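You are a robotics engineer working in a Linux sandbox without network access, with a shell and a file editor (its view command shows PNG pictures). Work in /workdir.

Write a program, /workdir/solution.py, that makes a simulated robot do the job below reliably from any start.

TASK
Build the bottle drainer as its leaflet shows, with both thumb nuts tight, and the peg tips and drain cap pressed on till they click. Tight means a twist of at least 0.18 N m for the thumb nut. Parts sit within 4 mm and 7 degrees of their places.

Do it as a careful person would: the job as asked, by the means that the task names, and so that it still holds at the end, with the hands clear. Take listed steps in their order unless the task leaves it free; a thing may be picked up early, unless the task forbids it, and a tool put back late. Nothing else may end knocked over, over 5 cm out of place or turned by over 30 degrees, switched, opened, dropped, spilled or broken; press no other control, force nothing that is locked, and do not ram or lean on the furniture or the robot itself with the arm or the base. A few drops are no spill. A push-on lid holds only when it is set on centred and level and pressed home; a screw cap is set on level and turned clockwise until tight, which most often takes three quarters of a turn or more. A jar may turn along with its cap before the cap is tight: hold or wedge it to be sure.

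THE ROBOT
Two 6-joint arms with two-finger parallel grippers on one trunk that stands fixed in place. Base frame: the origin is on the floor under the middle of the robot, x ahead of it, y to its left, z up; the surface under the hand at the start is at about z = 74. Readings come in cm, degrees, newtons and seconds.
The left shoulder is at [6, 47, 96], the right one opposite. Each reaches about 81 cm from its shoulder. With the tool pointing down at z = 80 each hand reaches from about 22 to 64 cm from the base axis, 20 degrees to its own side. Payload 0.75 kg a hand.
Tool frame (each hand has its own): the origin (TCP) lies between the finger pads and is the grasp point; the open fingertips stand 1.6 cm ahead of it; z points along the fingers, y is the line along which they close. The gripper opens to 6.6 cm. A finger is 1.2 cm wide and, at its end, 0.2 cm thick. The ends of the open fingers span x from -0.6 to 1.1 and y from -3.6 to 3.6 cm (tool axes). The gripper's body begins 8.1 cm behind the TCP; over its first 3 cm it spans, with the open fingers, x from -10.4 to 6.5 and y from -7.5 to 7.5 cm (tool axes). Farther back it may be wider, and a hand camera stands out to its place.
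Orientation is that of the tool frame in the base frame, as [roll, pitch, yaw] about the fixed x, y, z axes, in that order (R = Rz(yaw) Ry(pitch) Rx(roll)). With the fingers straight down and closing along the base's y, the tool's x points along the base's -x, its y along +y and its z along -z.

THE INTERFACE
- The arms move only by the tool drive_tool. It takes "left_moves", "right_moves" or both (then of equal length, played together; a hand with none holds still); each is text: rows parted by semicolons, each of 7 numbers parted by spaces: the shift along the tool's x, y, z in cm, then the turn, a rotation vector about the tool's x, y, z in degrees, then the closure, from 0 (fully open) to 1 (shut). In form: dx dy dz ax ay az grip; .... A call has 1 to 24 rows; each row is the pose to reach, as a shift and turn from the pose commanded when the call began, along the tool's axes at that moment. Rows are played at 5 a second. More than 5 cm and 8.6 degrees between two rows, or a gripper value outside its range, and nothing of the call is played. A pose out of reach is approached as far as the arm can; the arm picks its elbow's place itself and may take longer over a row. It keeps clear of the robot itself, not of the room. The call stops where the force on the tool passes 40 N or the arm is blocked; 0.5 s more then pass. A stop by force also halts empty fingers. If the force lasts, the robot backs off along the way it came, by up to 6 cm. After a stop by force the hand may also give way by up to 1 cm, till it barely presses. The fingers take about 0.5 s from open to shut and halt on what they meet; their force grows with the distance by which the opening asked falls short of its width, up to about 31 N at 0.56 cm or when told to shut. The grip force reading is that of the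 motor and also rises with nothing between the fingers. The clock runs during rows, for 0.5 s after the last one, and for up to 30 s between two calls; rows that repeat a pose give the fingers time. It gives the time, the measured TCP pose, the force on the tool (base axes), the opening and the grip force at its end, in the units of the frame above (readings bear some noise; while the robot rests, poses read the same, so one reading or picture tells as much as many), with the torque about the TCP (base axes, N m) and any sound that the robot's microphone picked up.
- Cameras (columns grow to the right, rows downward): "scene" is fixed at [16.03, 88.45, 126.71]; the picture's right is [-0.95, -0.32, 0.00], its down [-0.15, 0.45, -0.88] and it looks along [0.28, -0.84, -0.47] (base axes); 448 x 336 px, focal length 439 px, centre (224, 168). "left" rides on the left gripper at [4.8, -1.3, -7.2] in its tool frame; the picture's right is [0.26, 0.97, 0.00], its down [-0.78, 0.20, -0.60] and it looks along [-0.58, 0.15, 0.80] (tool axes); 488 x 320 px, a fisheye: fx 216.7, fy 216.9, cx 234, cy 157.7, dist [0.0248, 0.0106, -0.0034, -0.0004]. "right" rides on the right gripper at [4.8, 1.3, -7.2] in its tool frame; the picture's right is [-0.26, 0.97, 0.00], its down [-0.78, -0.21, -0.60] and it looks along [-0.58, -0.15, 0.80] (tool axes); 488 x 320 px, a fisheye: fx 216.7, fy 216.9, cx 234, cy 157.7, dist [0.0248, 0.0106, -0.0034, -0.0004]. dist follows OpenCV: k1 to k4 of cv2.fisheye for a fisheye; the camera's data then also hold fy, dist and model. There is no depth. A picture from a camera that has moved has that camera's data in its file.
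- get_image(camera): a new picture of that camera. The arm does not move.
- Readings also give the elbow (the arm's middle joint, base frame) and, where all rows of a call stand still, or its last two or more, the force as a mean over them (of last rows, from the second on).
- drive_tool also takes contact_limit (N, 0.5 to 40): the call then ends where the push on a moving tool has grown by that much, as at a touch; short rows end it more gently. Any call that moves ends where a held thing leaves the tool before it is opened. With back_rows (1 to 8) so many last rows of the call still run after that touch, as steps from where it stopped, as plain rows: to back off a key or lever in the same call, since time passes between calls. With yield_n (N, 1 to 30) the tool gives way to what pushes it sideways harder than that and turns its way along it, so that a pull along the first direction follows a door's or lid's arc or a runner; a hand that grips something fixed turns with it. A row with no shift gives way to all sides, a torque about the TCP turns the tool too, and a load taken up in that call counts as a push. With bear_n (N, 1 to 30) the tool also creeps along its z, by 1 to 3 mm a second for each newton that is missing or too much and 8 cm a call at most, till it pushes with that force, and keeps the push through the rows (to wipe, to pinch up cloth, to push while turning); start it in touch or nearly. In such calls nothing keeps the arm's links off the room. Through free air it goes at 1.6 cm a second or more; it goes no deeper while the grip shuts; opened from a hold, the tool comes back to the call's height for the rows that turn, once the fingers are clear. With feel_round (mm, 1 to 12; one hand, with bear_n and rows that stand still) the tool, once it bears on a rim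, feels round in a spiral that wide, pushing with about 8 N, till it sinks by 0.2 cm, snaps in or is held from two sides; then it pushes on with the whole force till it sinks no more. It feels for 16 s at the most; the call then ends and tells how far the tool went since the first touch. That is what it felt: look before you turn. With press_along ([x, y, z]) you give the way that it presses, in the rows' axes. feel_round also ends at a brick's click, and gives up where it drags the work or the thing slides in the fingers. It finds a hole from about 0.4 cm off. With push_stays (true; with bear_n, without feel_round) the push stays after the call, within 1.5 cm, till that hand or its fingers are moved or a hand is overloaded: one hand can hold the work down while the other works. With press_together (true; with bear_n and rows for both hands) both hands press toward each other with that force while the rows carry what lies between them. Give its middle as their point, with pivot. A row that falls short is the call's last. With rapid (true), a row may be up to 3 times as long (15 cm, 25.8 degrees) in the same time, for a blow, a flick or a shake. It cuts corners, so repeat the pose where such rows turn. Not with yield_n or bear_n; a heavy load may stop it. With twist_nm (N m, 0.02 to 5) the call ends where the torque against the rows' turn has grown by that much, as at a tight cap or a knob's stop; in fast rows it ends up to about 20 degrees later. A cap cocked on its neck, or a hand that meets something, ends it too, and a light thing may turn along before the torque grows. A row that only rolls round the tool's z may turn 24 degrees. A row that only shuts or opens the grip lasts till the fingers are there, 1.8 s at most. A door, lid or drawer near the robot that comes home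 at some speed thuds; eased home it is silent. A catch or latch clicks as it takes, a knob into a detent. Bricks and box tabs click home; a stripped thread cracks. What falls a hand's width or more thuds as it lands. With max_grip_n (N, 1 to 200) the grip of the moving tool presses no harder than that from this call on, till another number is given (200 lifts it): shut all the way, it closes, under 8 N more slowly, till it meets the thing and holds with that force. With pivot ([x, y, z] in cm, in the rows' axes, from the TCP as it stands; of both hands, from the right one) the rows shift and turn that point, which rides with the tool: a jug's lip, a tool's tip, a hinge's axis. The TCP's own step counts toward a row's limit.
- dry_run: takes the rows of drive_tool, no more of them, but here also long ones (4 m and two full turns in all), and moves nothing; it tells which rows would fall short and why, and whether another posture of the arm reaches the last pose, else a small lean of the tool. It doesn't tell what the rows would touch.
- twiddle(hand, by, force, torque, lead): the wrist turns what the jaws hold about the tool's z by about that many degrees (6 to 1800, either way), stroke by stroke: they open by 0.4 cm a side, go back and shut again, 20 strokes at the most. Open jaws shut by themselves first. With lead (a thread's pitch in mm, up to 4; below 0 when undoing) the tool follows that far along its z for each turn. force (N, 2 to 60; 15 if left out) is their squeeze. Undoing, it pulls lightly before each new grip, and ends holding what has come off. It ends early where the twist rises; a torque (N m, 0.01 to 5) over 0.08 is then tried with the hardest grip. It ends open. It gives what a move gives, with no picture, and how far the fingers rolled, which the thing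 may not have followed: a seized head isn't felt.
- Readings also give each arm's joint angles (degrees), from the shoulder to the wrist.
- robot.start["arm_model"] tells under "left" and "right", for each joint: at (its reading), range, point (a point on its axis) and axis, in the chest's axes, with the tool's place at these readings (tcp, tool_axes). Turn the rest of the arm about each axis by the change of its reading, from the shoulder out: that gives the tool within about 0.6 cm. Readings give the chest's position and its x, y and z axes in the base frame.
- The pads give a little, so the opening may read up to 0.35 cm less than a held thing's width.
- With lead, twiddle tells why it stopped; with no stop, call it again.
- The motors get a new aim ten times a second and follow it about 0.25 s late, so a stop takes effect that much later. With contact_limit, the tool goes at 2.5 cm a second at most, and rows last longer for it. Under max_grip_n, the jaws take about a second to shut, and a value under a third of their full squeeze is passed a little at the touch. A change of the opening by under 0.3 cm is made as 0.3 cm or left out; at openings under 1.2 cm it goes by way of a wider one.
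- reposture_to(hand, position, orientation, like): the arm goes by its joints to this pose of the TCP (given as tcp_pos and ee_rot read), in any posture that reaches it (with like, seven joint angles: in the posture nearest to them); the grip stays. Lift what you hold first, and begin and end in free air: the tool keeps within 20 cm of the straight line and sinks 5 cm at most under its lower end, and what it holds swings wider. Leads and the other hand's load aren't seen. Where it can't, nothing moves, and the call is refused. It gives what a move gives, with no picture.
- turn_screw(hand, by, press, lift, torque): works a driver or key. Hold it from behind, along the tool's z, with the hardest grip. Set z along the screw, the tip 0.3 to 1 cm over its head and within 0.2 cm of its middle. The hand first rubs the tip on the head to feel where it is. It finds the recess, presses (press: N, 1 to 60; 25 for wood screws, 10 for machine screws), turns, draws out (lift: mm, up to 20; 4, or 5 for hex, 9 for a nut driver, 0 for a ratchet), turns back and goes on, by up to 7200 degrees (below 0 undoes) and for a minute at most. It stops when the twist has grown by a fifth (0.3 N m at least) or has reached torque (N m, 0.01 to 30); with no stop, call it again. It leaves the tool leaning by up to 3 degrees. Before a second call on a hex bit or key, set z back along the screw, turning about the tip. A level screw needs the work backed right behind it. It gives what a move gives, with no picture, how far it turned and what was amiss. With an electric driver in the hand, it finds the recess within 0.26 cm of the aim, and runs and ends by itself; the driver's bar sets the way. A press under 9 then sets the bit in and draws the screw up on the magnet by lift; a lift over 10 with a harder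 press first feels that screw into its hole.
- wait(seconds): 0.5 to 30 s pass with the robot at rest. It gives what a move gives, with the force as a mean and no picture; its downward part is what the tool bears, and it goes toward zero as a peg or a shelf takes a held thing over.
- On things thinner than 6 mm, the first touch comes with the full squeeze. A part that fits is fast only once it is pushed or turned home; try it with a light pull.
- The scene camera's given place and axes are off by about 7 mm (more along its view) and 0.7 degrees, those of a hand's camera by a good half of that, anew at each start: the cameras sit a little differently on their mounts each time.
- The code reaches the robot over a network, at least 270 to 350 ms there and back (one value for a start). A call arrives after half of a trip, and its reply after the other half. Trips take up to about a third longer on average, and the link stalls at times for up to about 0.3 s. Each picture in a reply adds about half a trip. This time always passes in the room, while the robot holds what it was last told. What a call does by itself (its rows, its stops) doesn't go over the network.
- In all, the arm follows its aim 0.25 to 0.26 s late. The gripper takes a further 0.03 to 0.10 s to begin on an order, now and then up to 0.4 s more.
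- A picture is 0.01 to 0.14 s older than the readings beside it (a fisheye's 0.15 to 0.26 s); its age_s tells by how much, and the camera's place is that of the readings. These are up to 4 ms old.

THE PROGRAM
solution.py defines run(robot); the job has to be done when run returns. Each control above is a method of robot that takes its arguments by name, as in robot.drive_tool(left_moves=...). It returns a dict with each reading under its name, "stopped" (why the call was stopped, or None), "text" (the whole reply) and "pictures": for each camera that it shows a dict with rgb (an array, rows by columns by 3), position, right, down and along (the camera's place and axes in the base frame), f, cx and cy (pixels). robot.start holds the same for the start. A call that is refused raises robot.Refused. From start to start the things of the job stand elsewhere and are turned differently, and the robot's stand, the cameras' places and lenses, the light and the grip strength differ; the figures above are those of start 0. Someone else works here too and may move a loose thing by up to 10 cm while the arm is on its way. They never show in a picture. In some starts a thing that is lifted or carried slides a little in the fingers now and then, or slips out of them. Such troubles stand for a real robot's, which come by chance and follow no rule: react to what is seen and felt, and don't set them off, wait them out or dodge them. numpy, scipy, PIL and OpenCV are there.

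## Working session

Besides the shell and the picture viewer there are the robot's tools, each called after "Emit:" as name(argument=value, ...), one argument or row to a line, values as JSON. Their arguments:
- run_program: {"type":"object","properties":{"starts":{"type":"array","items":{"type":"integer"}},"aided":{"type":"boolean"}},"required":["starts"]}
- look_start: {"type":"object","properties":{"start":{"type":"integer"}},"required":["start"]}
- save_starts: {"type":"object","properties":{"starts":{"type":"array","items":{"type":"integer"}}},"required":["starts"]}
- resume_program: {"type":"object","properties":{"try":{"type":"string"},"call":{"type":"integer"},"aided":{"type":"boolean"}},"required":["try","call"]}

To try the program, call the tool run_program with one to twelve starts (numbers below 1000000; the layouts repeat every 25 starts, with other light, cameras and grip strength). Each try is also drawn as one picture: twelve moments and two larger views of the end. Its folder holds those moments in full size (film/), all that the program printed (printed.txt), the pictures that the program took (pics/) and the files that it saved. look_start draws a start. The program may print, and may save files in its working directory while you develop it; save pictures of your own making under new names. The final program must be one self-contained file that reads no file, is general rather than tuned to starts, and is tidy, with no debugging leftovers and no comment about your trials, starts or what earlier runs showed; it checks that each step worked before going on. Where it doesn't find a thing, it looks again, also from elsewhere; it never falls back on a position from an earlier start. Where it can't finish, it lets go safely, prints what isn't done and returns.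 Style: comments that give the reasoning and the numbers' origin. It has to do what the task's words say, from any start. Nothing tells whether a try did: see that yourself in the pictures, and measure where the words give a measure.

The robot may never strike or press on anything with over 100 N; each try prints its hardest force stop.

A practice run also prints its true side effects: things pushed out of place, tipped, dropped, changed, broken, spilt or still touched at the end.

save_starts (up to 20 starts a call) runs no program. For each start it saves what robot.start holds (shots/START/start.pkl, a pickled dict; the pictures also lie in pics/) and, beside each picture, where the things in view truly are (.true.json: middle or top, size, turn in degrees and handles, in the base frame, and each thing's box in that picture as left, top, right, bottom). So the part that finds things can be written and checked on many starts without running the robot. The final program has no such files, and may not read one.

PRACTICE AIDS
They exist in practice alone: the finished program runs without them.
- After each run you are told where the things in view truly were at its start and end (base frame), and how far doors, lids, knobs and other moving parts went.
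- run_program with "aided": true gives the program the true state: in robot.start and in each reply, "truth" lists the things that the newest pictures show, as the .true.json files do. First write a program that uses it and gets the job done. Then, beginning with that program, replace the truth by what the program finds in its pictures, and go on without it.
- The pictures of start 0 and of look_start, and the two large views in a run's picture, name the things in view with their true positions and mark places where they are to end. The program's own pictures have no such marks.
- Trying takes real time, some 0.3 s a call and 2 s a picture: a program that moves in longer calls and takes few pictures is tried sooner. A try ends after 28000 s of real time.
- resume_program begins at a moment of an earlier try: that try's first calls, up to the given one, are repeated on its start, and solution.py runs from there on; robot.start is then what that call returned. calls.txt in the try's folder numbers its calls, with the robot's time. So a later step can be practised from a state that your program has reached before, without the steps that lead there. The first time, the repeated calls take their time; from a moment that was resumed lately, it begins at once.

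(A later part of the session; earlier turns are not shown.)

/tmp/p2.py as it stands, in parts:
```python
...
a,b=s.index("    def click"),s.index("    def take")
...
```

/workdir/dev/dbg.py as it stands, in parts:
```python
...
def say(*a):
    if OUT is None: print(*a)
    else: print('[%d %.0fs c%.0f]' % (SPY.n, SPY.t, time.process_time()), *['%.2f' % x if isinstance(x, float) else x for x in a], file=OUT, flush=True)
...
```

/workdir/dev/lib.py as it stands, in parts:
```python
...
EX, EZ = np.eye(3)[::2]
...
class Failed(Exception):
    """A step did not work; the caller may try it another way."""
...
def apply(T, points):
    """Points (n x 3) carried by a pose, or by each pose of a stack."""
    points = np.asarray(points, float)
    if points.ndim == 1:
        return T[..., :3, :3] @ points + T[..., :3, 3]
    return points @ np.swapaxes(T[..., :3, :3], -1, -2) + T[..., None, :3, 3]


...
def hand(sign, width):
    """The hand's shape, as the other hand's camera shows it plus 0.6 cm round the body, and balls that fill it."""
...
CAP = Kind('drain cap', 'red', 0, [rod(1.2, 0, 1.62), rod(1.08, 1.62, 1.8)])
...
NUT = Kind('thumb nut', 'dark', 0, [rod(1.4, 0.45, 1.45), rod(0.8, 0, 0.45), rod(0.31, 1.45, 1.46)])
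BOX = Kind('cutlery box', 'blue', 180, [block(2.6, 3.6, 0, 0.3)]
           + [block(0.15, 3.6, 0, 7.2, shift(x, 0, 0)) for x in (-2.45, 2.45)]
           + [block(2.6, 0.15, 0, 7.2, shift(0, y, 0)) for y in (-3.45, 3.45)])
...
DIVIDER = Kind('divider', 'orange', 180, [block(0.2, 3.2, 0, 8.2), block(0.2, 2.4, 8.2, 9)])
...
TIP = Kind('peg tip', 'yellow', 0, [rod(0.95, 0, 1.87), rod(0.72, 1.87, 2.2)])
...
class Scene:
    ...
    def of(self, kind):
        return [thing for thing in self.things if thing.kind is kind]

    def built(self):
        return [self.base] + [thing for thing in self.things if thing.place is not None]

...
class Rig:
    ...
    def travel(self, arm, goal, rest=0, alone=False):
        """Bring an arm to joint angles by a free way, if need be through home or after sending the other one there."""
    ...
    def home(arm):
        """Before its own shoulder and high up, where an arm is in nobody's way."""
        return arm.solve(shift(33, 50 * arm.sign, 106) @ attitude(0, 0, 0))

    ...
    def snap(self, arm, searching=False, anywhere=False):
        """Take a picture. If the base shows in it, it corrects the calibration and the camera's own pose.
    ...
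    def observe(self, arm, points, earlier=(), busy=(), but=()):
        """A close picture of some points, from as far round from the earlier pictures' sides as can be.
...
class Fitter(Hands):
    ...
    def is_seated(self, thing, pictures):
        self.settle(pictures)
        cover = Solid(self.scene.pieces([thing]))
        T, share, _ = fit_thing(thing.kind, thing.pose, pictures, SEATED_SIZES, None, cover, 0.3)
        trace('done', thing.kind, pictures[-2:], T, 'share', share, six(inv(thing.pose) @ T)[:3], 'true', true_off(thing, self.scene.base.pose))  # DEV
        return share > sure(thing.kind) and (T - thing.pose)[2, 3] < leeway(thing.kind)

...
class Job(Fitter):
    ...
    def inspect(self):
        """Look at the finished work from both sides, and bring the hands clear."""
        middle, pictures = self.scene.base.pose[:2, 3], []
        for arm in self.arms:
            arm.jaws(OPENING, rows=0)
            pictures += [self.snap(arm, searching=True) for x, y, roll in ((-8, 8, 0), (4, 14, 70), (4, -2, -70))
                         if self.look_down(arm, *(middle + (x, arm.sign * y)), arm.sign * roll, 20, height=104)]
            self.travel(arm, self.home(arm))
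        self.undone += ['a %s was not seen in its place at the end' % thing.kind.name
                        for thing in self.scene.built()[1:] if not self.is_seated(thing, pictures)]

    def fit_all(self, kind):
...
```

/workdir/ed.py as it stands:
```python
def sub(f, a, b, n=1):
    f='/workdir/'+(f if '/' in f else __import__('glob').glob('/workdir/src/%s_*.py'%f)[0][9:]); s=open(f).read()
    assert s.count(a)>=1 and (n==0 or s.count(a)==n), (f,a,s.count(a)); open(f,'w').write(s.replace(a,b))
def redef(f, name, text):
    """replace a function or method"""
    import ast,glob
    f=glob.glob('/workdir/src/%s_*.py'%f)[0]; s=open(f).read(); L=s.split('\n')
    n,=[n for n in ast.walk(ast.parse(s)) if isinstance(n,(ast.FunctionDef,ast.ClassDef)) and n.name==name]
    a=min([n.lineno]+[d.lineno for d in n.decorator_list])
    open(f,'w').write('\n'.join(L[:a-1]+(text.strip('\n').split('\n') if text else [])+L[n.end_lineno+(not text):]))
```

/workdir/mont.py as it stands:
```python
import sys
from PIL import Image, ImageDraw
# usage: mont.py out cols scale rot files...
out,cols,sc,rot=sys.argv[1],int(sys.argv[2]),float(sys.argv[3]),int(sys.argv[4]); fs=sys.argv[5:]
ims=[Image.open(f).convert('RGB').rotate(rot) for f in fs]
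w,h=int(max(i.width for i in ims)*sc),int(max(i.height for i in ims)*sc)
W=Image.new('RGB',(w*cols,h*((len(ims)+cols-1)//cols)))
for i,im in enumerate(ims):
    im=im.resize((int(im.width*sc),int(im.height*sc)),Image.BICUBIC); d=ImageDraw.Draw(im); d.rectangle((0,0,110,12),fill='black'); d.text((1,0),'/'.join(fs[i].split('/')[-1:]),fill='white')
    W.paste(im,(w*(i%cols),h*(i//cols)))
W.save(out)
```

View /workdir/v/a.png

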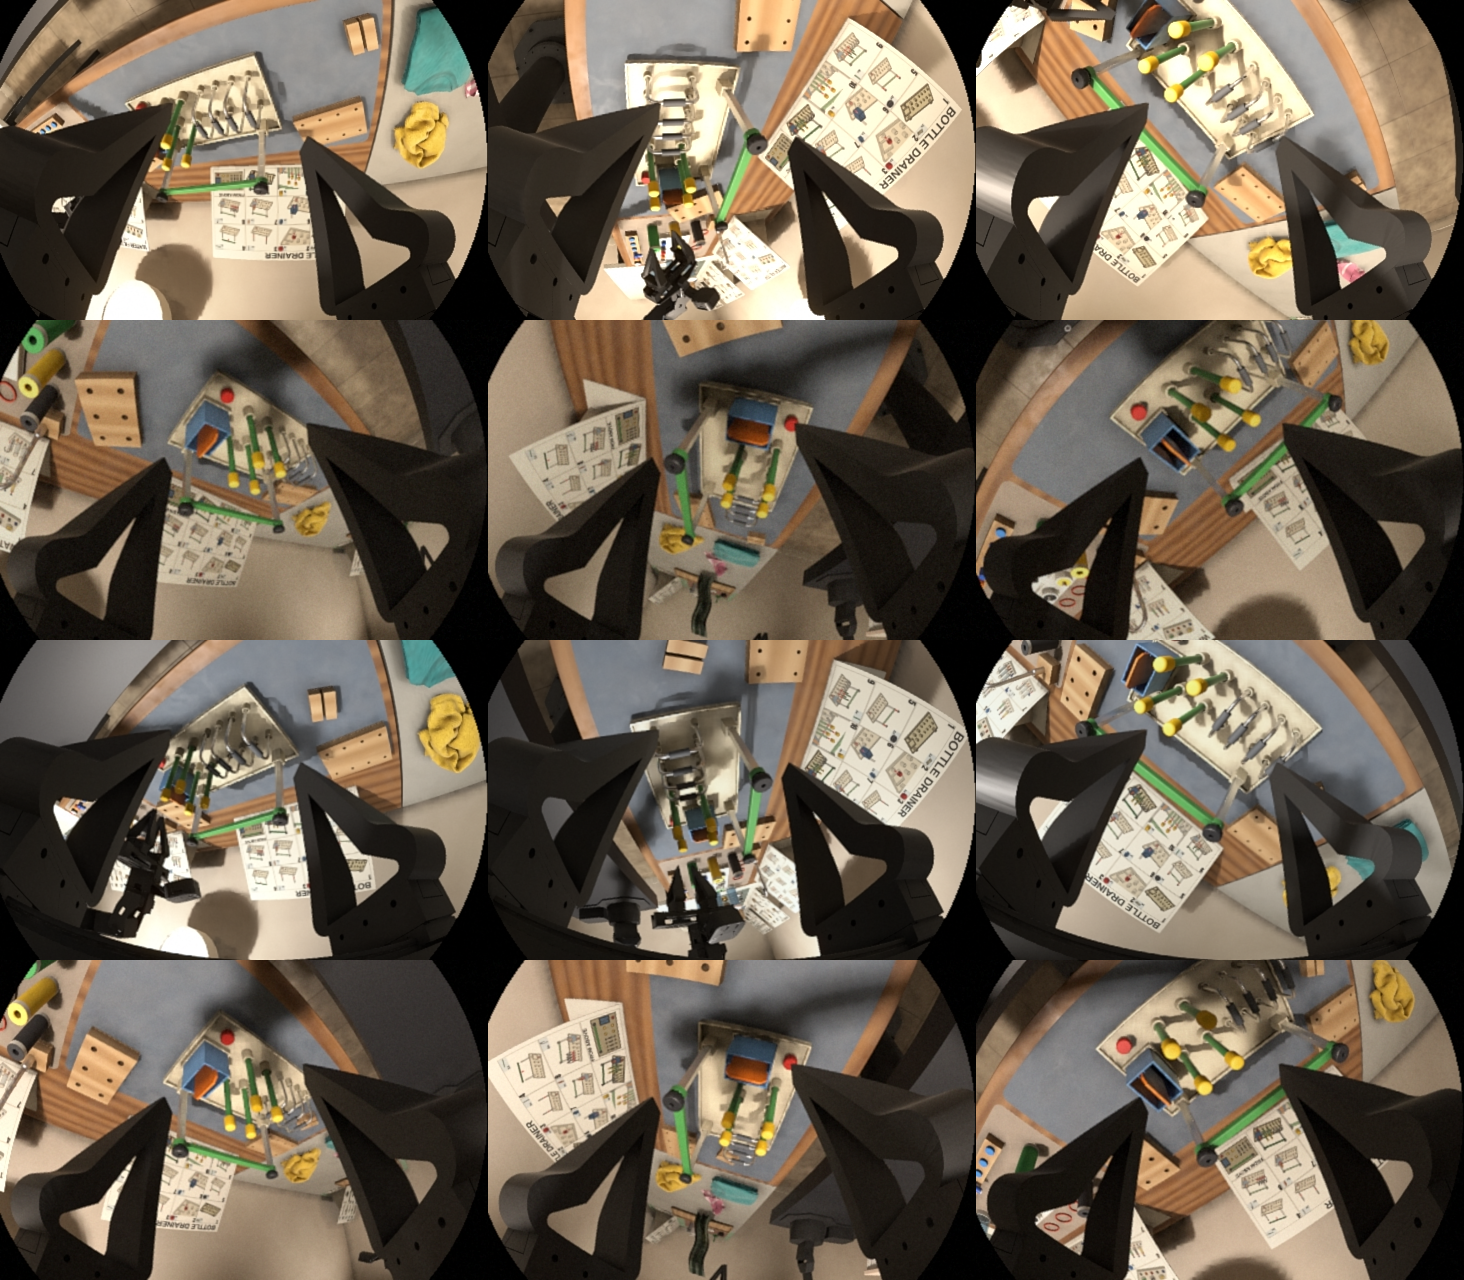

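```bash
cd /workdir && grep -n "def sure" -A14 solution.py; grep -n "def leeway" -A6 solution.py; grep -n "SEATED_SIZES" solution.py; grep -n "def observe" -A42 solution.py; grep -n "def insist" -A32 solution.py; grep -n "def snap" -A32 solution.py; grep -n "def settle" -A16 solution.py; sed -n 2400,2422p solution.py; grep -n "def inspect" src/*.py; cat ed.py
```

```text
1085:def sure(kind):
1086-    """The share of an outline that must be met. Chance gives up to 0.25, or 0.35 where no colour tells."""
1087-    return {'metal': 0.45, 'dark': 0.35, 'wood': 0.15}.get(kind.colour, 0.27)
1088-
1089-
1090-def nearest(pictures, point, count):
1091-    """The pictures that show a point from nearest."""
1092-    showing = [p for p in pictures if p.is_free(p.pixels(point))]
1093-    return sorted(showing, key=lambda p: norm(p.camera[:3, 3] - point))[:count]
1094-
1095-
1096-def has_hole(T, pictures):
1097-    """Whether a nut's black hole shows: in log brightness it lies 0.3 or more under all the top, a shadow 0.02."""
1098-    top, ring = T @ shift(NUT.height * EZ), turn('z', np.arange(0, 360, 30))[:, :3, 0]
1099-    levels = [sample(p.brightness(0.5), p.pixels(apply(top, [0.9 * ring, 0.15 * ring])))
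1981:def leeway(kind):
1982-    """How far over its place a part counts as set in: the task's 4 mm, and for a nut its thread besides."""
1983-    return 1.0 if kind is NUT else 0.4
1984-
1985-
1986-class Fitter(Hands):
1987-    """Puts the part in a hand in its place on the base."""
1082:FLAT_SIZES, SEATED_SIZES = np.array([0.4, 0.4, 0.03, 0, 0, 5]), np.array([0.1, 0.1, 0.4, 2, 2, 1])
1209:                      or self.fits(kind, seats, pictures, SEATED_SIZES)):  # it may have slipped into its seat
2123:        T, share, _ = fit_thing(thing.kind, thing.pose, pictures, SEATED_SIZES, None, cover, 0.3)
1495:    def observe(self, arm, points, earlier=(), busy=(), but=()):
1496-        """A close picture of some points, from as far round from the earlier pictures' sides as can be.
1497-
1498-        The hand keeps clear of the pieces in busy as well: where the other arm is going to be.
1499-        """
1500-        def told(cameras, like, open_view=1):
1501-            """A view tells a point's place across its line of sight, if it shows 1.5 cm all round the point."""
1502-            around = (points + 1.5 * np.r_[np.eye(3), -np.eye(3)][:, None]).reshape(-1, 3)
1503-            free = sample(like.free, like.project(apply(inv(cameras), around))).reshape(len(cameras), 6, -1)
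1504-            sight = cameras[:, None, :3, 3] - points
1505-            across = np.eye(3) - unit(sight)[..., None] * unit(sight)[..., None, :]
1506-            return across * (open_view * free.mean(1) * 20 / np.maximum(norm(sight), 10))[..., None, None] ** 2
1507-
1508-        middle = points.mean(0)
1509-        tilt, swing, roll, distance = grid(np.arange(0, 76, 15), np.arange(-100, 101, 20), np.arange(-135, 136, 45),
1510-                                           (20, 25, 32, 42))
1511-        R = attitude(tilt, heading(middle - arm.shoulder) + swing, roll)
1512-        tools = shift(middle - distance[:, None] * apply(R, GAZE) - apply(R, arm.eye()[:3, 3])) @ R
1513-        q, cameras = arm.solve(tools), tools @ arm.eye()
1514-        q, cameras = (each[(arm.slack(q) > 2) & (cameras[:, 2, 3] > TABLE + 14)] for each in (q, cameras))
1515-        eyes, solid = cameras[:, :3, 3], self.obstacles(arm)
1516-        shown = np.transpose([~self.obstacles(arm, but).hides(eyes, point) for point in points])
1517-        known = told(cameras, arm.view, shown) + sum(told(picture.camera[None], picture) for picture in earlier)
1518-        cost = (np.log(np.trace(inv(known + 0.05 * np.eye(3)), axis1=2, axis2=3)) - shown).mean(1)
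1519-        cost += 0.003 * span(q, arm.goal) + sum(ramp(norm(eyes - picture.camera[:3, 3]), 8, 0) for picture in earlier)
1520-        q = q[np.argsort(cost + 0.3 * self.whim * self.dice.random(len(q)))]
1521-        free = ((self.clearance(arm, q, solid, OPENING) > 3)
1522-                & (self.clearance(arm, q, Solid(self.other(arm).pieces() + list(busy)), OPENING) > 3))
1523-        if not free.any():
1524-            raise Failed('no place to look from')
1525-        arm.jaws(OPENING, rows=0)
1526-        self.travel(arm, q[free][0], rest=2, alone=True)
1527-        return self.snap(arm)
1528-
1529-
1530-# ---------------------------------------------------------------- grasps
1531-# A grasp is the tool's pose in the part's frame. The shoulders stand so far apart that the hands reach most
1532-# of the table only leaning, so each kind has grasps with many leans; a negative one has the camera on top.
1533-LEANS = np.arange(-60, 81, 5.0)
1534-
1535-
1536-def pinch(at, floor, lean, depth):
1537-    """Fingers that close along the y axis of a frame on its z axis, and reach down to the height floor.
2315:    def insist(self, step, *arguments):
2316-        """Try a step till it works, and tell whether it did. A part that failed twice is set down and taken anew."""
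2317-        for attempt in range(self.ATTEMPTS):
2318-            self.whim = min(0.5 * attempt, 1.5)
2319-            try:
2320-                if attempt:
2321-                    self.recover(attempt > 1 and any(arm.held and arm.held.holder is None for arm in self.arms))
2322-                step(*arguments)
2323-                return True
2324-            except (Failed, self.robot.Refused) as trouble:
2325-                print('Trying again:' if attempt + 1 < self.ATTEMPTS else 'Giving up:', trouble)
2326-        return False
2327-
2328-    def set_up(self):
2329-        """Have the base where the hands reach it well, and the small parts where the rail will not cut them off."""
2330-        self.slide_base()
2331-        self.chosen_stand = self.scene.base.pose
2332-
2333-    def choose(self, kind, place):
2334-        """The part for a place and its route: the one in a hand or already in this seat, or else the handiest."""
2335-        handling, goal = HANDLING[kind], self.scene.base.pose @ place
2336-        held = [arm.held for arm in self.arms if arm.held]
2337-        loose = [thing for thing in self.scene.of(kind) if thing.place is None]
2338-        things = held or self.scene.loose_at(kind, place)
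2339-        if held and held[0].kind is not kind:
2340-            raise Failed('a hand still holds the %s' % held[0].kind.name)
2341-        if not loose:
2342-            raise Failed('no %s was found' % kind.name)
2343-        if not things and any(thing.fallen() for thing in loose):
2344-            handling.allow(handling.spots + handling.spare)
2345-        things = things or [thing for thing in loose if not (thing.fallen() and kind in (*SMALL, BOX))]
2346-        if not things:
2347-            self.stand_up(loose[0])
1404:    def snap(self, arm, searching=False, anywhere=False):
1405-        """Take a picture. If the base shows in it, it corrects the calibration and the camera's own pose.
1406-
1407-        Unless searching, the step in hand was planned for the base where it stood, and fails if that has moved.
1408-        """
1409-        latest = max((each.reply for each in self.arms), key=lambda reply: reply['t'])
1410-        for each in self.arms:
1411-            each.read(latest)
1412-        scene, picture = self.scene, Picture(arm)
1413-        picture.free = free_pixels(picture)
1414-        picture.other_arm, picture.other_q = self.other(arm).pieces(), self.other(arm).q
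1415-        if arm.closure == 0:
1416-            arm.view = picture
1417-        held = [piece for each in self.arms if each.held for piece in each.held.kind.solid.at(each.part())]
1418-        cover, before = Solid(scene.pieces([scene.base]) + held + picture.other_arm), scene.base.pose
1419-        if anywhere:
1420-            T, share, information = spot_base(picture)
1421-        else:
1422-            guess, seek = inv(picture.camera) @ before, seek_base if scene.mat is None else chase_base
1423-            hidden = partial(Solid(cover.at(inv(before))).hides, margin=0.15)
1424-            T, share, information = fit_base(picture, guess, FINE, hidden)
1425-            if 0 <= share < BASE_FOUND and (sought := seek(picture, guess, hidden))[1] > max(share + 0.1, BASE_FOUND):
1426-                T, share, information = sought
1427-        if share > (BASE_FOUND + 0.05 if anywhere else 0.3) and (scene.mat is None or is_telling(T, information)):
1428-            picture.share, found = share, picture.camera @ T
1429-            if not self.stands or scene.mat is not None and share > BASE_FOUND and displacement(before, found) > 0.6:
1430-                self.stands.append(np.r_[found[:2, 3], heading(found[:3, 0])])
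1431-            picture.sighting = T, sighting_weights(information)
1432-            self.sightings.append((arm, picture.q, len(self.stands) - 1, *picture.sighting))
1433-            calibrate(self.arms, self.sightings, self.stands)
1434-            scene.move_base(flat(*self.stands[-1]))
1435-            if not searching and displacement(before, scene.base.pose) > 2:
1436-                raise Failed('the base has been moved')
1440:    def settle(self, pictures):
1441-        """Bring the cameras' poses up to date with the calibration, and each in line with its own view of the base."""
1442-        for picture in pictures:
1443-            picture.camera = picture.arm.tool(picture.q) @ picture.arm.eye()
1444-            if picture.sighting:
1445-                seen, weights = picture.sighting
1446-                miss = six(inv(picture.camera) @ self.scene.base.pose @ inv(seen))
1447-                if norm(weights @ miss) < 15:
1448-                    picture.camera = picture.camera @ pose(MODEL_NOISE ** 2 * (weights.T @ weights @ miss))
1449-
1450-    def base_touched(self):
1451-        """The base lies loose, so after each touch its stand is measured anew."""
1452-        self.stands.append(self.stands[-1].copy())
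1453-
1454-    def look_down(self, arm, x, y, roll, tilt=0, swing=0, height=98):
1455-        """Look at a spot of the table from above all things, leaning as far as the reach asks for."""
1456-        x, y, roll = (x, y, roll) + self.whim * self.dice.uniform(-1, 1, 3) * (4, 4, 20)

    def build(self):
        scene = self.scene
        self.chosen_stand = scene.base.pose
        if any(map(scene.lacks, ORDER)):
            self.insist(self.look_again, scene.base.pose[:3, 3])
        self.insist(self.set_up)
        for kind in ORDER:
            if kind is POST:
                self.insist(self.bring_forward)
            self.fit_all(kind)
        self.insist(self.inspect)


def run(robot):
    job = Job(robot)
    try:
        if not job.insist(job.survey):
            raise Failed('the kit was not found, so nothing is built')
        job.build()
    except Failed as trouble:
        job.undone.append(str(trouble))
    print('Not done: ' + '; '.join(job.undone) if job.undone else 'The bottle drainer is built.')
src/l_job.py:135:    def inspect(self):
def sub(f, a, b, n=1):
    f='/workdir/'+(f if '/' in f else __import__('glob').glob('/workdir/src/%s_*.py'%f)[0][9:]); s=open(f).read()
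    assert s.count(a)>=1 and (n==0 or s.count(a)==n), (f,a,s.count(a)); open(f,'w').write(s.replace(a,b))
def redef(f, name, text):
    """replace a function or method"""
    import ast,glob
    f=glob.glob('/workdir/src/%s_*.py'%f)[0]; s=open(f).read(); L=s.split('\n')
    n,=[n for n in ast.walk(ast.parse(s)) if isinstance(n,(ast.FunctionDef,ast.ClassDef)) and n.name==name]
    a=min([n.lineno]+[d.lineno for d in n.decorator_list])
    open(f,'w').write('\n'.join(L[:a-1]+(text.strip('\n').split('\n') if text else [])+L[n.end_lineno+(not text):]))
```

```bash
cd /workdir && grep -n "def is_seated" -A12 src/*.py | cut -c1-220; for f in runs/020_start*/out.txt runs/018_start*/out.txt; do echo $f $(grep -h "seated.*divider" $f | cut -c1-110| tr '\n' '|'); done
```

```text
src/k_fit.py:162:    def is_seated(self, thing, pictures):
src/k_fit.py-163-        self.settle(pictures)
src/k_fit.py-164-        cover = Solid(self.scene.pieces([thing]))
src/k_fit.py-165-        T, share, _ = fit_thing(thing.kind, thing.pose, pictures, SEATED_SIZES, None, cover, 0.3)
src/k_fit.py-166-        trace('done', thing.kind, pictures[-2:], T, 'share', share, six(inv(thing.pose) @ T)[:3], 'true', true_off(thing, self.scene.base.pose))  # DEV
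src/k_fit.py-167-        return share > sure(thing.kind) and (T - thing.pose)[2, 3] < leeway(thing.kind)
src/k_fit.py-168-
src/k_fit.py-169-    def confirm(self, thing):
src/k_fit.py-170-        """See that a part sits in its place, in doubt from more sides; if it does not, it counts as loose again."""
src/k_fit.py-171-        pictures = [self.snap(arm) for arm in self.arms]
src/k_fit.py-172-        if not self.is_seated(thing, pictures):
src/k_fit.py-173-            points = apply(thing.pose, np.outer((0.5, 1), thing.kind.height * EZ))
src/k_fit.py-174-            for arm in self.arms:
runs/020_start114/out.txt
runs/020_start118/out.txt
runs/020_start125/out.txt
runs/020_start126/out.txt
runs/020_start127/out.txt
runs/020_start128/out.txt
runs/020_start129/out.txt
runs/020_start130/out.txt
runs/020_start131/out.txt
runs/020_start132/out.txt
runs/020_start133/out.txt
runs/020_start134/out.txt
runs/018_start75/out.txt
runs/018_start76/out.txt
runs/018_start77/out.txt
runs/018_start78/out.txt
runs/018_start79/out.txt
runs/018_start80/out.txt
runs/018_start81/out.txt
runs/018_start82/out.txt
runs/018_start83/out.txt
runs/018_start84/out.txt
runs/018_start94/out.txt
runs/018_start95/out.txt
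```

```bash
cd /workdir && for f in runs/020_start*/out.txt runs/018_start*/out.txt; do echo $(basename $(dirname $f)) $(grep -h " done divider" $f | cut -c1-110| sed 's/.*share/share/' | tr '\n' '|'); done; python - <<'E'
import re,glob,collections
D=collections.defaultdict(list)
for f in glob.glob('/workdir/runs/020_start*/out.txt')+glob.glob('/workdir/runs/018_start*/out.txt'):
    L=[l for l in open(f) if ' done ' in l][-20:]
    for l in L:
        m=re.search(r'done (.*?) base .*share ([\d.]+) \[(.*?)\]',l)
        if m: D[m[1]].append((float(m[2]),float(m[3].split()[2])))
import numpy as np
for k,v in D.items():
    v=np.array(v); print(k,len(v),np.percentile(v[:,0],[0,5,50]),np.percentile(v[:,1],[0,50,100]))
E
grep -n "def recover" -A36 solution.py; grep -n "def home" -A10 solution.py; grep -n "def travel" -A45 solution.py
```

```text
020_start114 share 0.56 [ 0.02 0.05 -0.04] true (array([0.18, 0.04, 0.05])|share 0.55 [ 0.04 0.03 -0.07] true (array([0.18, 0.02, 0.05|
020_start118 share 0.58 [ 0.08 -0.04 -0.1 ] true (array([ 0.17, -0.07, 0.05]|share 0.57 [ 0.05 -0.08 -0.07] true (array([ 0.17, -0.04, 0.|
020_start125 share 0.41 [-0.06 -0.06 -0.06] true (array([-0.08, -0.12, 0.05|share 0.55 [-0.03 0.03 -0.02] true (array([-0.08, -0.13, 0.0|
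020_start126 share 0.58 [ 0.02 -0.01 -0.18] true (array([ 0.14, -0.04, 0.05|share 0.53 [ 0.01 -0.05 -0.14] true (array([ 0.14, -0. , 0.|
020_start127 share 0.58 [-0.06 0.02 -0.07] true (array([ 0.06, -0.06, 0.05|share 0.46 [-0. -0.02 -0.09] true (array([ 0.06, -0.08, 0.|
020_start128 share 0.61 [-0.04 0.04 -0.12] true (array([-0.04, 0.13, 0.05|share 0.49 [-0.01 0.01 -0.17] true (array([-0.04, 0.16, 0.|
020_start129 share 0.54 [ 0.06 0.01 -0.15] true (array([ 0.17, -0.18, 0.05]|share 0.51 [ 0.04 -0.04 -0.04] true (array([ 0.17, -0.16, 0.|
020_start130 share 0.55 [-0.02 -0.03 -0.05] true (array([0.14, 0.27, 0.05]),|share 0.57 [-0.02 0.01 -0.11] true (array([0.14, 0.27, 0.05]|
020_start131 share 0.67 [ 0.06 -0.01 -0.11] true (array([ 0.05, -0.08, 0.05|share 0.43 [ 0.02 -0. -0.07] true (array([ 0.05, -0.06, 0.|
020_start132 share 0.44 [ 0.02 0.01 -0.17] true (array([0.18, 0.04, 0.05]),|share 0.53 [ 0.06 0.01 -0.4 ] true (array([ 0.18, -0.07, 0.|
020_start133 share 0.46 [-0.08 0.01 -0.03] true (array([-0.06, -0.08, 0.05|share 0.57 [ 0.02 -0.02 -0.35] true (array([-0.06, -0.04, 0.0|
020_start134 share 0.49 [ 0.08 -0.06 -0.16] true (array([ 0.13, -0.25, 0.05|share 0.30 [ 0.03 -0.07 0.6 ] true (array([ 0.13, -0.22, 0.|
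018_start75 share 0.41 [-0.07 0.01 -0.04] true (array([-0.08, -0.1 , 0.05|share 0.53 [ 0.03 -0.01 -0.41] true (array([-0.08, -0.15, 0|
018_start76 share 0.50 [ 0.01 0.02 -0.09] true (array([0.14, 0.14, 0.05]|share 0.49 [-0.03 -0.01 -0.11] true (array([-0.05, 0.07, 0|
018_start77 share 0.48 [0.01 0.02 0.01] true (array([ 0.07, -0.28, 0.05]),|share 0.47 [ 0.02 -0.06 -0.11] true (array([ 0.07, -0.28, 0.|
018_start78 share 0.56 [-0.06 0.03 -0.14] true (array([-0.14, 0.01, 0.0|share 0.41 [-0.02 -0. -0.18] true (array([-0.14, 0.07, 0|
018_start79 share 0.58 [-0.08 0.02 -0.19] true (array([-0.15, -0.14, 0.05|share 0.55 [-0.02 -0.01 -0.1 ] true (array([-0.15, -0.15, 0|
018_start80 share 0.57 [-0.09 0.02 -0.17] true (array([-0.07, 0.15, 0.05|share 0.51 [-0.02 -0.02 -0.09] true (array([-0.07, 0.17, 0.|
018_start81 share 0.63 [ 0.08 0.02 -0.14] true (array([ 0.2 , -0.06, 0.05|share 0.38 [ 0.02 -0.01 0.48] true (array([ 0.2 , -0.04, 0.|
018_start82 share 0.52 [ 0.02 0.03 -0.05] true (array([ 0.16, -0.02, 0.05|share 0.58 [ 0.03 -0.03 -0.07] true (array([ 0.16, -0.05, 0|
018_start83 share 0.34 [-0.08 0.01 -0.13] true (array([-0.06, -0.06, 0.|share 0.48 [ 0.01 -0.02 -0.37] true (array([-0.06, -0.03, 0|
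018_start84 share 0.51 [-0.06 -0.01 -0.08] true (array([-0.17, 0.04, 0.05|share 0.51 [-0.01 -0.01 -0.14] true (array([-0.17, 0.07, 0|
018_start94 share 0.47 [-0.06 -0.01 -0.06] true (array([ 0.23, -0.01, 0.05|share 0.60 [-0.03 -0. -0.05] true (array([ 0.23, -0.02, 0.|
018_start95 share 0.39 [ 0.03 0.03 -0.1 ] true (array([0.14, 0.05, 0.05]|share 0.53 [ 0.02 0.04 -0.11] true (array([0.14, 0.08, 0.05|
bottle peg 102 [0.53 0.58 0.68] [-0.17 -0.04  0.16]
square post 47 [0.59  0.653 0.74 ] [-0.08  0.    0.01]
saucer hoop 96 [0.6   0.65  0.715] [-0.25 -0.14 -0.06]
cutlery box 24 [0.3    0.3175 0.41  ] [-0.21  -0.135 -0.07 ]
divider 24 [0.3    0.3845 0.52  ] [-0.41  -0.105  0.6  ]
cross bar 23 [0.74  0.782 0.86 ] [-0.14 -0.1  -0.05]
drain cap 24 [0.53  0.583 0.76 ] [0.05 0.11 0.18]
peg tip 93 [0.58 0.66 0.79] [-0.11 -0.05  0.03]
thumb nut 47 [0.66  0.733 0.8  ] [-0.14 -0.08  0.02]
2305:    def recover(self, let_go):
2306-        """Bring both hands up and clear, and find out how things lie where the trouble was."""
2307-        for arm in self.arms:
2308-            self.withdraw(arm)
2309-        for arm in self.arms:
2310-            if arm.held and let_go:
2311-                self.put_away(arm)
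2312-        if self.last_place is not None:
2313-            self.look_again(self.last_place)
2314-
2315-    def insist(self, step, *arguments):
2316-        """Try a step till it works, and tell whether it did. A part that failed twice is set down and taken anew."""
2317-        for attempt in range(self.ATTEMPTS):
2318-            self.whim = min(0.5 * attempt, 1.5)
2319-            try:
2320-                if attempt:
2321-                    self.recover(attempt > 1 and any(arm.held and arm.held.holder is None for arm in self.arms))
2322-                step(*arguments)
2323-                return True
2324-            except (Failed, self.robot.Refused) as trouble:
2325-                print('Trying again:' if attempt + 1 < self.ATTEMPTS else 'Giving up:', trouble)
2326-        return False
2327-
2328-    def set_up(self):
2329-        """Have the base where the hands reach it well, and the small parts where the rail will not cut them off."""
2330-        self.slide_base()
2331-        self.chosen_stand = self.scene.base.pose
2332-
2333-    def choose(self, kind, place):
2334-        """The part for a place and its route: the one in a hand or already in this seat, or else the handiest."""
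2335-        handling, goal = HANDLING[kind], self.scene.base.pose @ place
2336-        held = [arm.held for arm in self.arms if arm.held]
2337-        loose = [thing for thing in self.scene.of(kind) if thing.place is None]
2338-        things = held or self.scene.loose_at(kind, place)
2339-        if held and held[0].kind is not kind:
2340-            raise Failed('a hand still holds the %s' % held[0].kind.name)
2341-        if not loose:
1394:    def home(arm):
1395-        """Before its own shoulder and high up, where an arm is in nobody's way."""
1396-        return arm.solve(shift(33, 50 * arm.sign, 106) @ attitude(0, 0, 0))
1397-
1398-    def make_room(self, arm, path, *bulk):
1399-        """Send the other arm home unless it is well clear of this one along a path."""
1400-        other = self.other(arm)
1401-        if self.clearance(arm, np.array(path), Solid(other.pieces()), *bulk).min() < 3:
1402-            self.travel(other, self.home(other))
1403-
1404-    def snap(self, arm, searching=False, anywhere=False):
1372:    def travel(self, arm, goal, rest=0, alone=False):
1373-        """Bring an arm to joint angles by a free way, if need be through home or after sending the other one there."""
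1374-        other = self.other(arm)
1375-        way = self.find_way(arm, goal, 3.5) if arm.held else None  # a part may come to hang lower than it was taken
1376-        way = self.find_way(arm, goal, 2.0) if way is None else way
1377-        if way is None and not alone and not other.held and span(other.goal, self.home(other)) > 3:
1378-            for margin in (2.0, 0.6, 0.15):
1379-                if (aside := self.find_way(other, self.home(other), margin)) is not None:
1380-                    other.follow(aside)
1381-                    way = self.find_way(arm, goal, 2.0)
1382-                    break
1383-        for margin in (0.6, 0.15):
1384-            way = self.find_way(arm, goal, margin) if way is None else way
1385-        if way is not None:
1386-            arm.follow(way, rest)
1387-        elif min(span(arm.goal, self.home(arm)), span(goal, self.home(arm))) > 3:
1388-            self.travel(arm, self.home(arm), 0, alone)
1389-            self.travel(arm, goal, rest, alone)
1390-        else:
1391-            raise Failed('no free way for the %s arm' % arm.side)
1392-
1393-    @staticmethod
1394-    def home(arm):
1395-        """Before its own shoulder and high up, where an arm is in nobody's way."""
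1396-        return arm.solve(shift(33, 50 * arm.sign, 106) @ attitude(0, 0, 0))
1397-
1398-    def make_room(self, arm, path, *bulk):
1399-        """Send the other arm home unless it is well clear of this one along a path."""
1400-        other = self.other(arm)
1401-        if self.clearance(arm, np.array(path), Solid(other.pieces()), *bulk).min() < 3:
1402-            self.travel(other, self.home(other))
1403-
1404-    def snap(self, arm, searching=False, anywhere=False):
1405-        """Take a picture. If the base shows in it, it corrects the calibration and the camera's own pose.
1406-
1407-        Unless searching, the step in hand was planned for the base where it stood, and fails if that has moved.
1408-        """
1409-        latest = max((each.reply for each in self.arms), key=lambda reply: reply['t'])
1410-        for each in self.arms:
1411-            each.read(latest)
1412-        scene, picture = self.scene, Picture(arm)
1413-        picture.free = free_pixels(picture)
1414-        picture.other_arm, picture.other_q = self.other(arm).pieces(), self.other(arm).q
1415-        if arm.closure == 0:
1416-            arm.view = picture
1417-        held = [piece for each in self.arms if each.held for piece in each.held.kind.solid.at(each.part())]
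```

```bash
cd /workdir && cat pm.py; cat runs/021_start149/printed.txt runs/021_start142/printed.txt; head -5 runs/021_start149/calls.txt; python - <<'E'
import cv2,glob,numpy as np
d='runs/020_start131/pics/'
im=[cv2.imread(d+f+'.png') for f in ('099_right','101_right','106_left','117_left','131_left','141_left','143_left','147_left','162_left')]
cv2.imwrite('v/a.png',np.vstack([np.hstack(im[k:k+3]) for k in (0,3,6)]))
E
```

```text
# montage of a final-version run's pictures between two times: pm.py run start t0 t1 [cols scale]
import sys,glob,os,subprocess
run=f'runs/{sys.argv[1]}_start{sys.argv[2]}'; t0,t1=map(float,sys.argv[3:5]); cols,sc=(sys.argv[5:7]+['4','0.8'][len(sys.argv[5:7]):])
T=[float(l.split()[1]) for l in open(run+'/calls.txt') if 'get_image' in l]
F=sorted((f for f in glob.glob(run+'/pics/*.png') if not os.path.basename(f).startswith('000')),key=lambda f:int(os.path.basename(f).split('_')[0]))
print(len(T),len(F)); sel=[(t,f) for t,f in zip(T,F) if t0<=t<=t1]; print([(int(t),os.path.basename(f)[:-4]) for t,f in sel])
subprocess.run(['python','mont.py','v/a.png',cols,sc,'180']+[f for t,f in sel])
Trying again: the thumb nut was not gripped
The bottle drainer is built.
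Trying again: the bottle peg did not enter its seat
The bottle drainer is built.
1 1.8 s reposture_to
2 4.2 s reposture_to
3 9.5 s drive_tool
4 9.9 s get_image
5 14.7 s drive_tool
```

View /workdir/v/a.png

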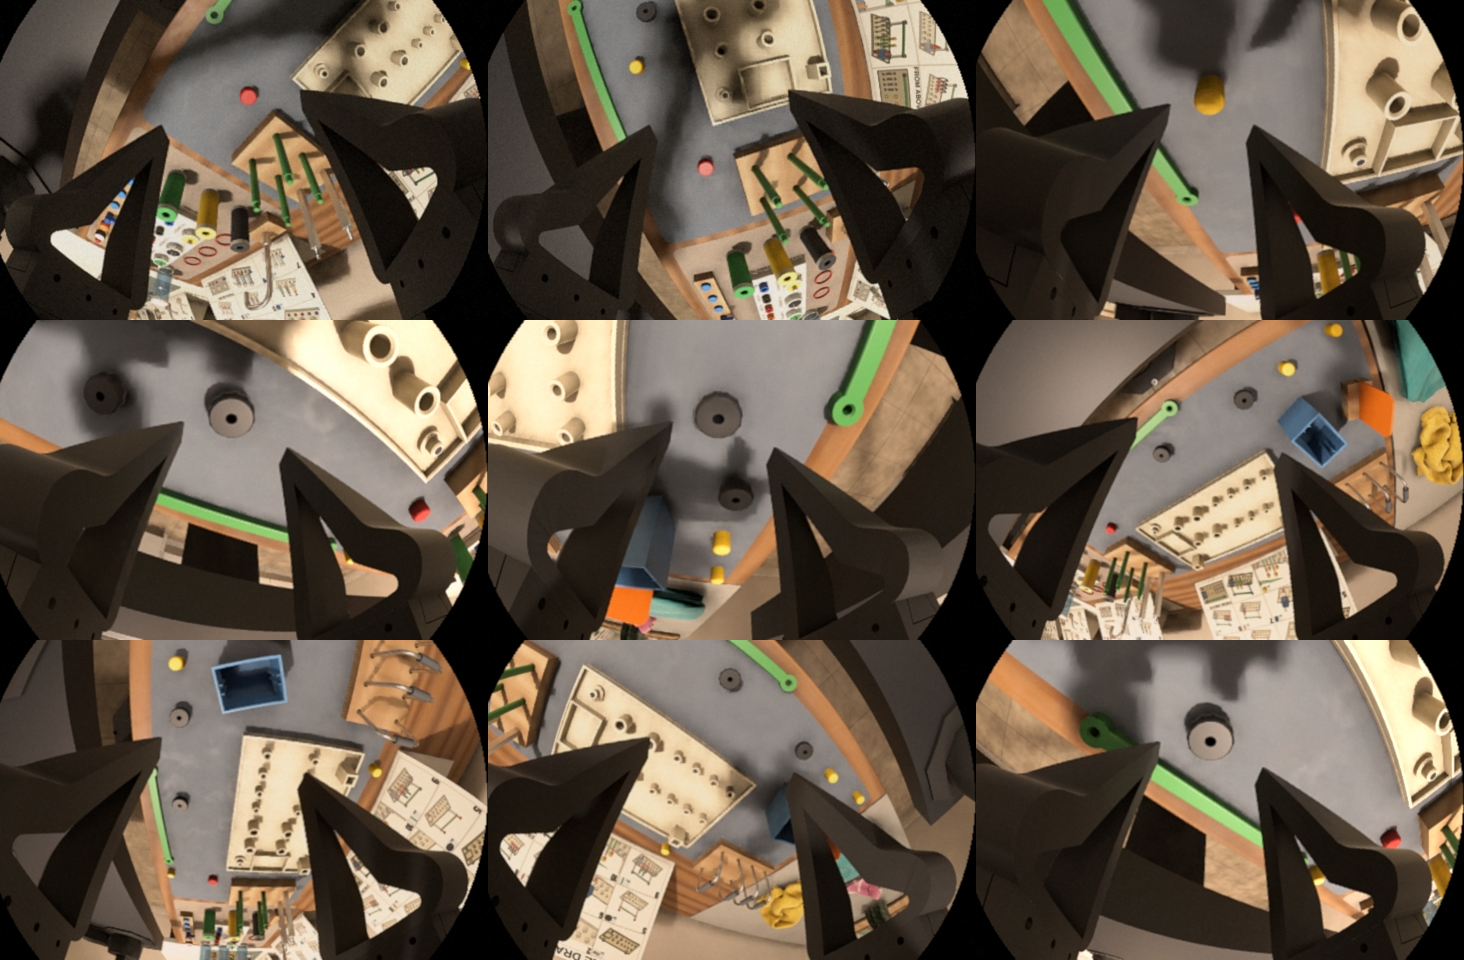

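```bash
cd /workdir && sed -n 169,180p src/k_fit.py && sed -n 135,146p src/l_job.py && cat build.py && cat > /tmp/p.py <<'E'
from ed import *
redef('k','confirm','''
    def close_ups(self, thing, earlier=()):
        """The earlier pictures and, from other sides, a close one of a part by each hand."""
        points, pictures = apply(thing.pose, np.outer((0.5, 1), thing.kind.height * EZ)), list(earlier)
        for arm in self.arms:
            pictures.append(self.observe(arm, points, pictures, but=[thing]))
        return pictures

    def confirm(self, thing):
        """See that a part sits in its place, in doubt from more sides; if it does not, it counts as loose again."""
        pictures = [self.snap(arm) for arm in self.arms]
        if not (self.is_seated(thing, pictures) or self.is_seated(thing, self.close_ups(thing, pictures))):
            thing.place = None
            raise Failed('the %s does not sit in its place' % thing.kind.name)
''')
sub('l','''        self.undone += ['a %s was not seen in its place at the end' % thing.kind.name
                        for thing in self.scene.built()[1:] if not self.is_seated(thing, pictures)]
''','''        # From this far a height may be half a cm out, so a part in doubt is judged by close pictures.
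        doubted = [thing for thing in self.scene.built()[1:] if not self.is_seated(thing, pictures)]
        log('DOUBTED', [t.kind.name for t in doubted]); doubted = [self.scene.of(k)[0] for k in (DIVIDER, BOX, CAP, TIP, NUT)]  # DEV
        amiss = [thing for thing in doubted if not self.is_seated(thing, self.close_ups(thing))]
        for arm in self.arms if doubted else ():
            self.travel(arm, self.home(arm))
        self.undone += ['a %s was not seen in its place at the end' % thing.kind.name for thing in amiss]
''')
E
PYTHONPATH=. python /tmp/p.py && grep -n "^def log" dev/lib.py; python build.py e6 && tail -30 solution.py
```

```text
    def confirm(self, thing):
        """See that a part sits in its place, in doubt from more sides; if it does not, it counts as loose again."""
        pictures = [self.snap(arm) for arm in self.arms]
        if not self.is_seated(thing, pictures):
            points = apply(thing.pose, np.outer((0.5, 1), thing.kind.height * EZ))
            for arm in self.arms:
                pictures.append(self.observe(arm, points, pictures, but=[thing]))
            if not self.is_seated(thing, pictures):
                thing.place = None
                raise Failed('the %s does not sit in its place' % thing.kind.name)

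    def insert(self, thing, arm, place):
    def inspect(self):
        """Look at the finished work from both sides, and bring the hands clear."""
        middle, pictures = self.scene.base.pose[:2, 3], []
        for arm in self.arms:
            arm.jaws(OPENING, rows=0)
            pictures += [self.snap(arm, searching=True) for x, y, roll in ((-8, 8, 0), (4, 14, 70), (4, -2, -70))
                         if self.look_down(arm, *(middle + (x, arm.sign * y)), arm.sign * roll, 20, height=104)]
            self.travel(arm, self.home(arm))
        self.undone += ['a %s was not seen in its place at the end' % thing.kind.name
                        for thing in self.scene.built()[1:] if not self.is_seated(thing, pictures)]

    def fit_all(self, kind):
import glob,sys
src='\n\n'.join(open(f).read() for f in sorted(glob.glob('/workdir/src/*.py')))
lib="import os\nos.environ['OPENBLAS_NUM_THREADS']='1'\n"+src+'\n\n'+open('/workdir/dev/dbg.py').read()
open('/workdir/dev/lib.py','w').write(lib)
final=''.join(l for l in src.splitlines(True) if not l.rstrip().endswith('# DEV'))
open('/workdir/final.py','w').write(final)
if len(sys.argv)>1:
    open('/workdir/solution.py','w').write(final if sys.argv[1]=='final' else "import sys; sys.path.insert(0,'/workdir/dev')\nfrom lib import *\nimport lib\n"+open('/workdir/dev/'+sys.argv[1]+'.py').read())
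import sys; sys.path.insert(0,'/workdir/dev')
from lib import *
import lib
import traceback
def run(robot):
    robot,start=begin(robot); t0=time.time(); watch(robot.start)
    try:
        if start<24: J=resume(Job,robot,start)
        else: J=Job(robot); J.survey(); keep(J,'survey.pkl'); say('surveyed',len(J.scene.things)); del J.pictures
        J.build(); say('DONE',J.undone)
    except Exception: say(traceback.format_exc()[-700:])
    print(len(J.scene.built()),'T %.0f cpu %.0f mem %d'%(time.time()-t0,time.process_time(),__import__('resource').getrusage(0).ru_maxrss//1024))
```

```bash
cd /workdir && grep -n "^def say\|^def log\|^def trace" dev/dbg.py; cat > /tmp/p.py <<'E'
from ed import *
sub('l',"log('DOUBTED'","say('DOUBTED'")
E
PYTHONPATH=. python /tmp/p.py && python build.py e6 && cat t3.py && (time timeout 500 python t3.py "[75]" | tail -30 | cut -c1-200)
```

```text
23:def say(*a):
73:def trace(tag, kind, pictures, T, *a):
# offline run of the job's planning, with ways, on the saved surveys
import sys; sys.path.insert(0,'dev')
import lib,traceback
from lib import *
lib.say=lib.print=lambda *a: None
class Dry(Job):
    def snap(s,arm,searching=False): 
        p=Picture.__new__(Picture); p.camera=arm.tool()@arm.eye(); p.share=1; V=VIEW[arm.side]; p.__dict__.update(free=V.free,focal=V.focal,centre=V.centre,lens=V.lens,arm=arm,q=arm.q,other_q=s.other(arm).q); return p
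    def settle(s,p): pass
    def look_again(s,near): pass
    def stroke(s,nut):
        arm,tools=Job.stroke(s,nut); out.append('r%s%d/%d'%(arm.side[0],4*len(tools),between(tools[0,:3,2],-EZ))); arm.w=2.7; arm.n=0; return arm,tools
    def take(s,thing,leg,giver=None):
        leg.arm.w=leg.width-.1; out.append({BASE:'|B'}.get(thing.kind,'' if thing.kind is s.kind else '|'+thing.kind.name.split()[-1][:3]+' ')+'>'*bool(giver)+legs_text([leg])+('_' if leg.end[2,3]<74.1 else '')+(str(leg.end[:2,3].round()) if thing.kind is BASE else '')); s.kind=thing.kind
        Job.take(s,thing,leg,giver)
    def insist(s,step,*a):
        def f(*a):
            try: step(*a)
            except Failed as e:
                if not s.whim: out.append('**%s %s**'%(e,[f.name for f in traceback.extract_tb(e.__traceback__)[1:]])); keep((s.arms,s.scene),'v/fail%d.pkl'%layout)
                raise
        return Job.insist(s,f,*a)
def follow(a,path,rest=0):
    if a.slack(np.array(path)).min()<-2.5: raise Failed('slack %.0f'%a.slack(np.array(path)).min())
    a.q=a.goal=path[-1]
def jaws(a,w,rows=2): a.closure=float(np.clip(1-w/OPENING,0,1)); a.width=min(w or a.w,6.6)
def work(a,*q): a.n+=a.closure==1; return (a.n>20)*1.
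Arm.work=work; Arm.follow=follow; Arm.jaws=jaws; Arm.play=lambda *a:None; Arm.send=lambda *a:True; Arm.strain=lambda a,*r:setattr(a,"clicks",1) or 0
lib.pushed_along=lambda *a:0; lib.fit_thing=lambda kind,T,*a,**k:(T,1,np.eye(6)*1e-4); lib.trace=lib.true_off=lambda *a:None
for s in eval(sys.argv[1]):
    J=pickle.load(open(__import__('glob').glob(f'runs/01[5-9]_start{s}/survey.pkl')[0],'rb')); arms,st,sc=J.arms,J.stands,J.scene; VIEW={p.arm.side:p for p in J.pictures}
    for a in arms: a.view=VIEW[a.side]
    assert not any(t.fallen() for t in sc.things if t.kind in COUNTS)
    pass; t0=time.process_time(); layout=s
    P=Dry.__new__(Dry); P.arms=arms; P.scene=sc; P.stands=st; P.whim=0; P.dice=np.random.default_rng(1); P.kind=None; P.undone=[]; P.robot=type('R',(),{'Refused':ZeroDivisionError}); sc.missing=[]
    for t in sc.things: t.origin=t.pose
    sc.mat=sc.mat.copy()
    for a in arms: a.goal=a.q=P.home(a); a.held=a.grasp=None; a.closure=0
    out=['%d: %s %d'%(s,sc.base.pose[:2,3].round(),heading(sc.base.pose[:3,0]))]
    try: P.build()
    except Failed as e: out.append('GAVE UP')
    out+=P.undone
    print(' '.join(out).replace('.',''),'%.0fs'%(time.process_time()-t0),flush=True)
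import resource; print('mem',resource.getrusage(0).ru_maxrss//1024)
75: [50  7] 94 |cap L5_ |tip L5_ |nut L5_ |BL10_[42  5] |cap L5 |pos R45 R15 |bar L0 |nut L5 rl300/0 R5 rr300/0 |box L15 |div L5 |hoo L30 L30 L16 L16 |peg R45 R35 R35 R25 |tip L10 L5 L5 R35 23s
mem 171
real	0m23.759s
user	0m23.244s
sys	0m0.455s
```

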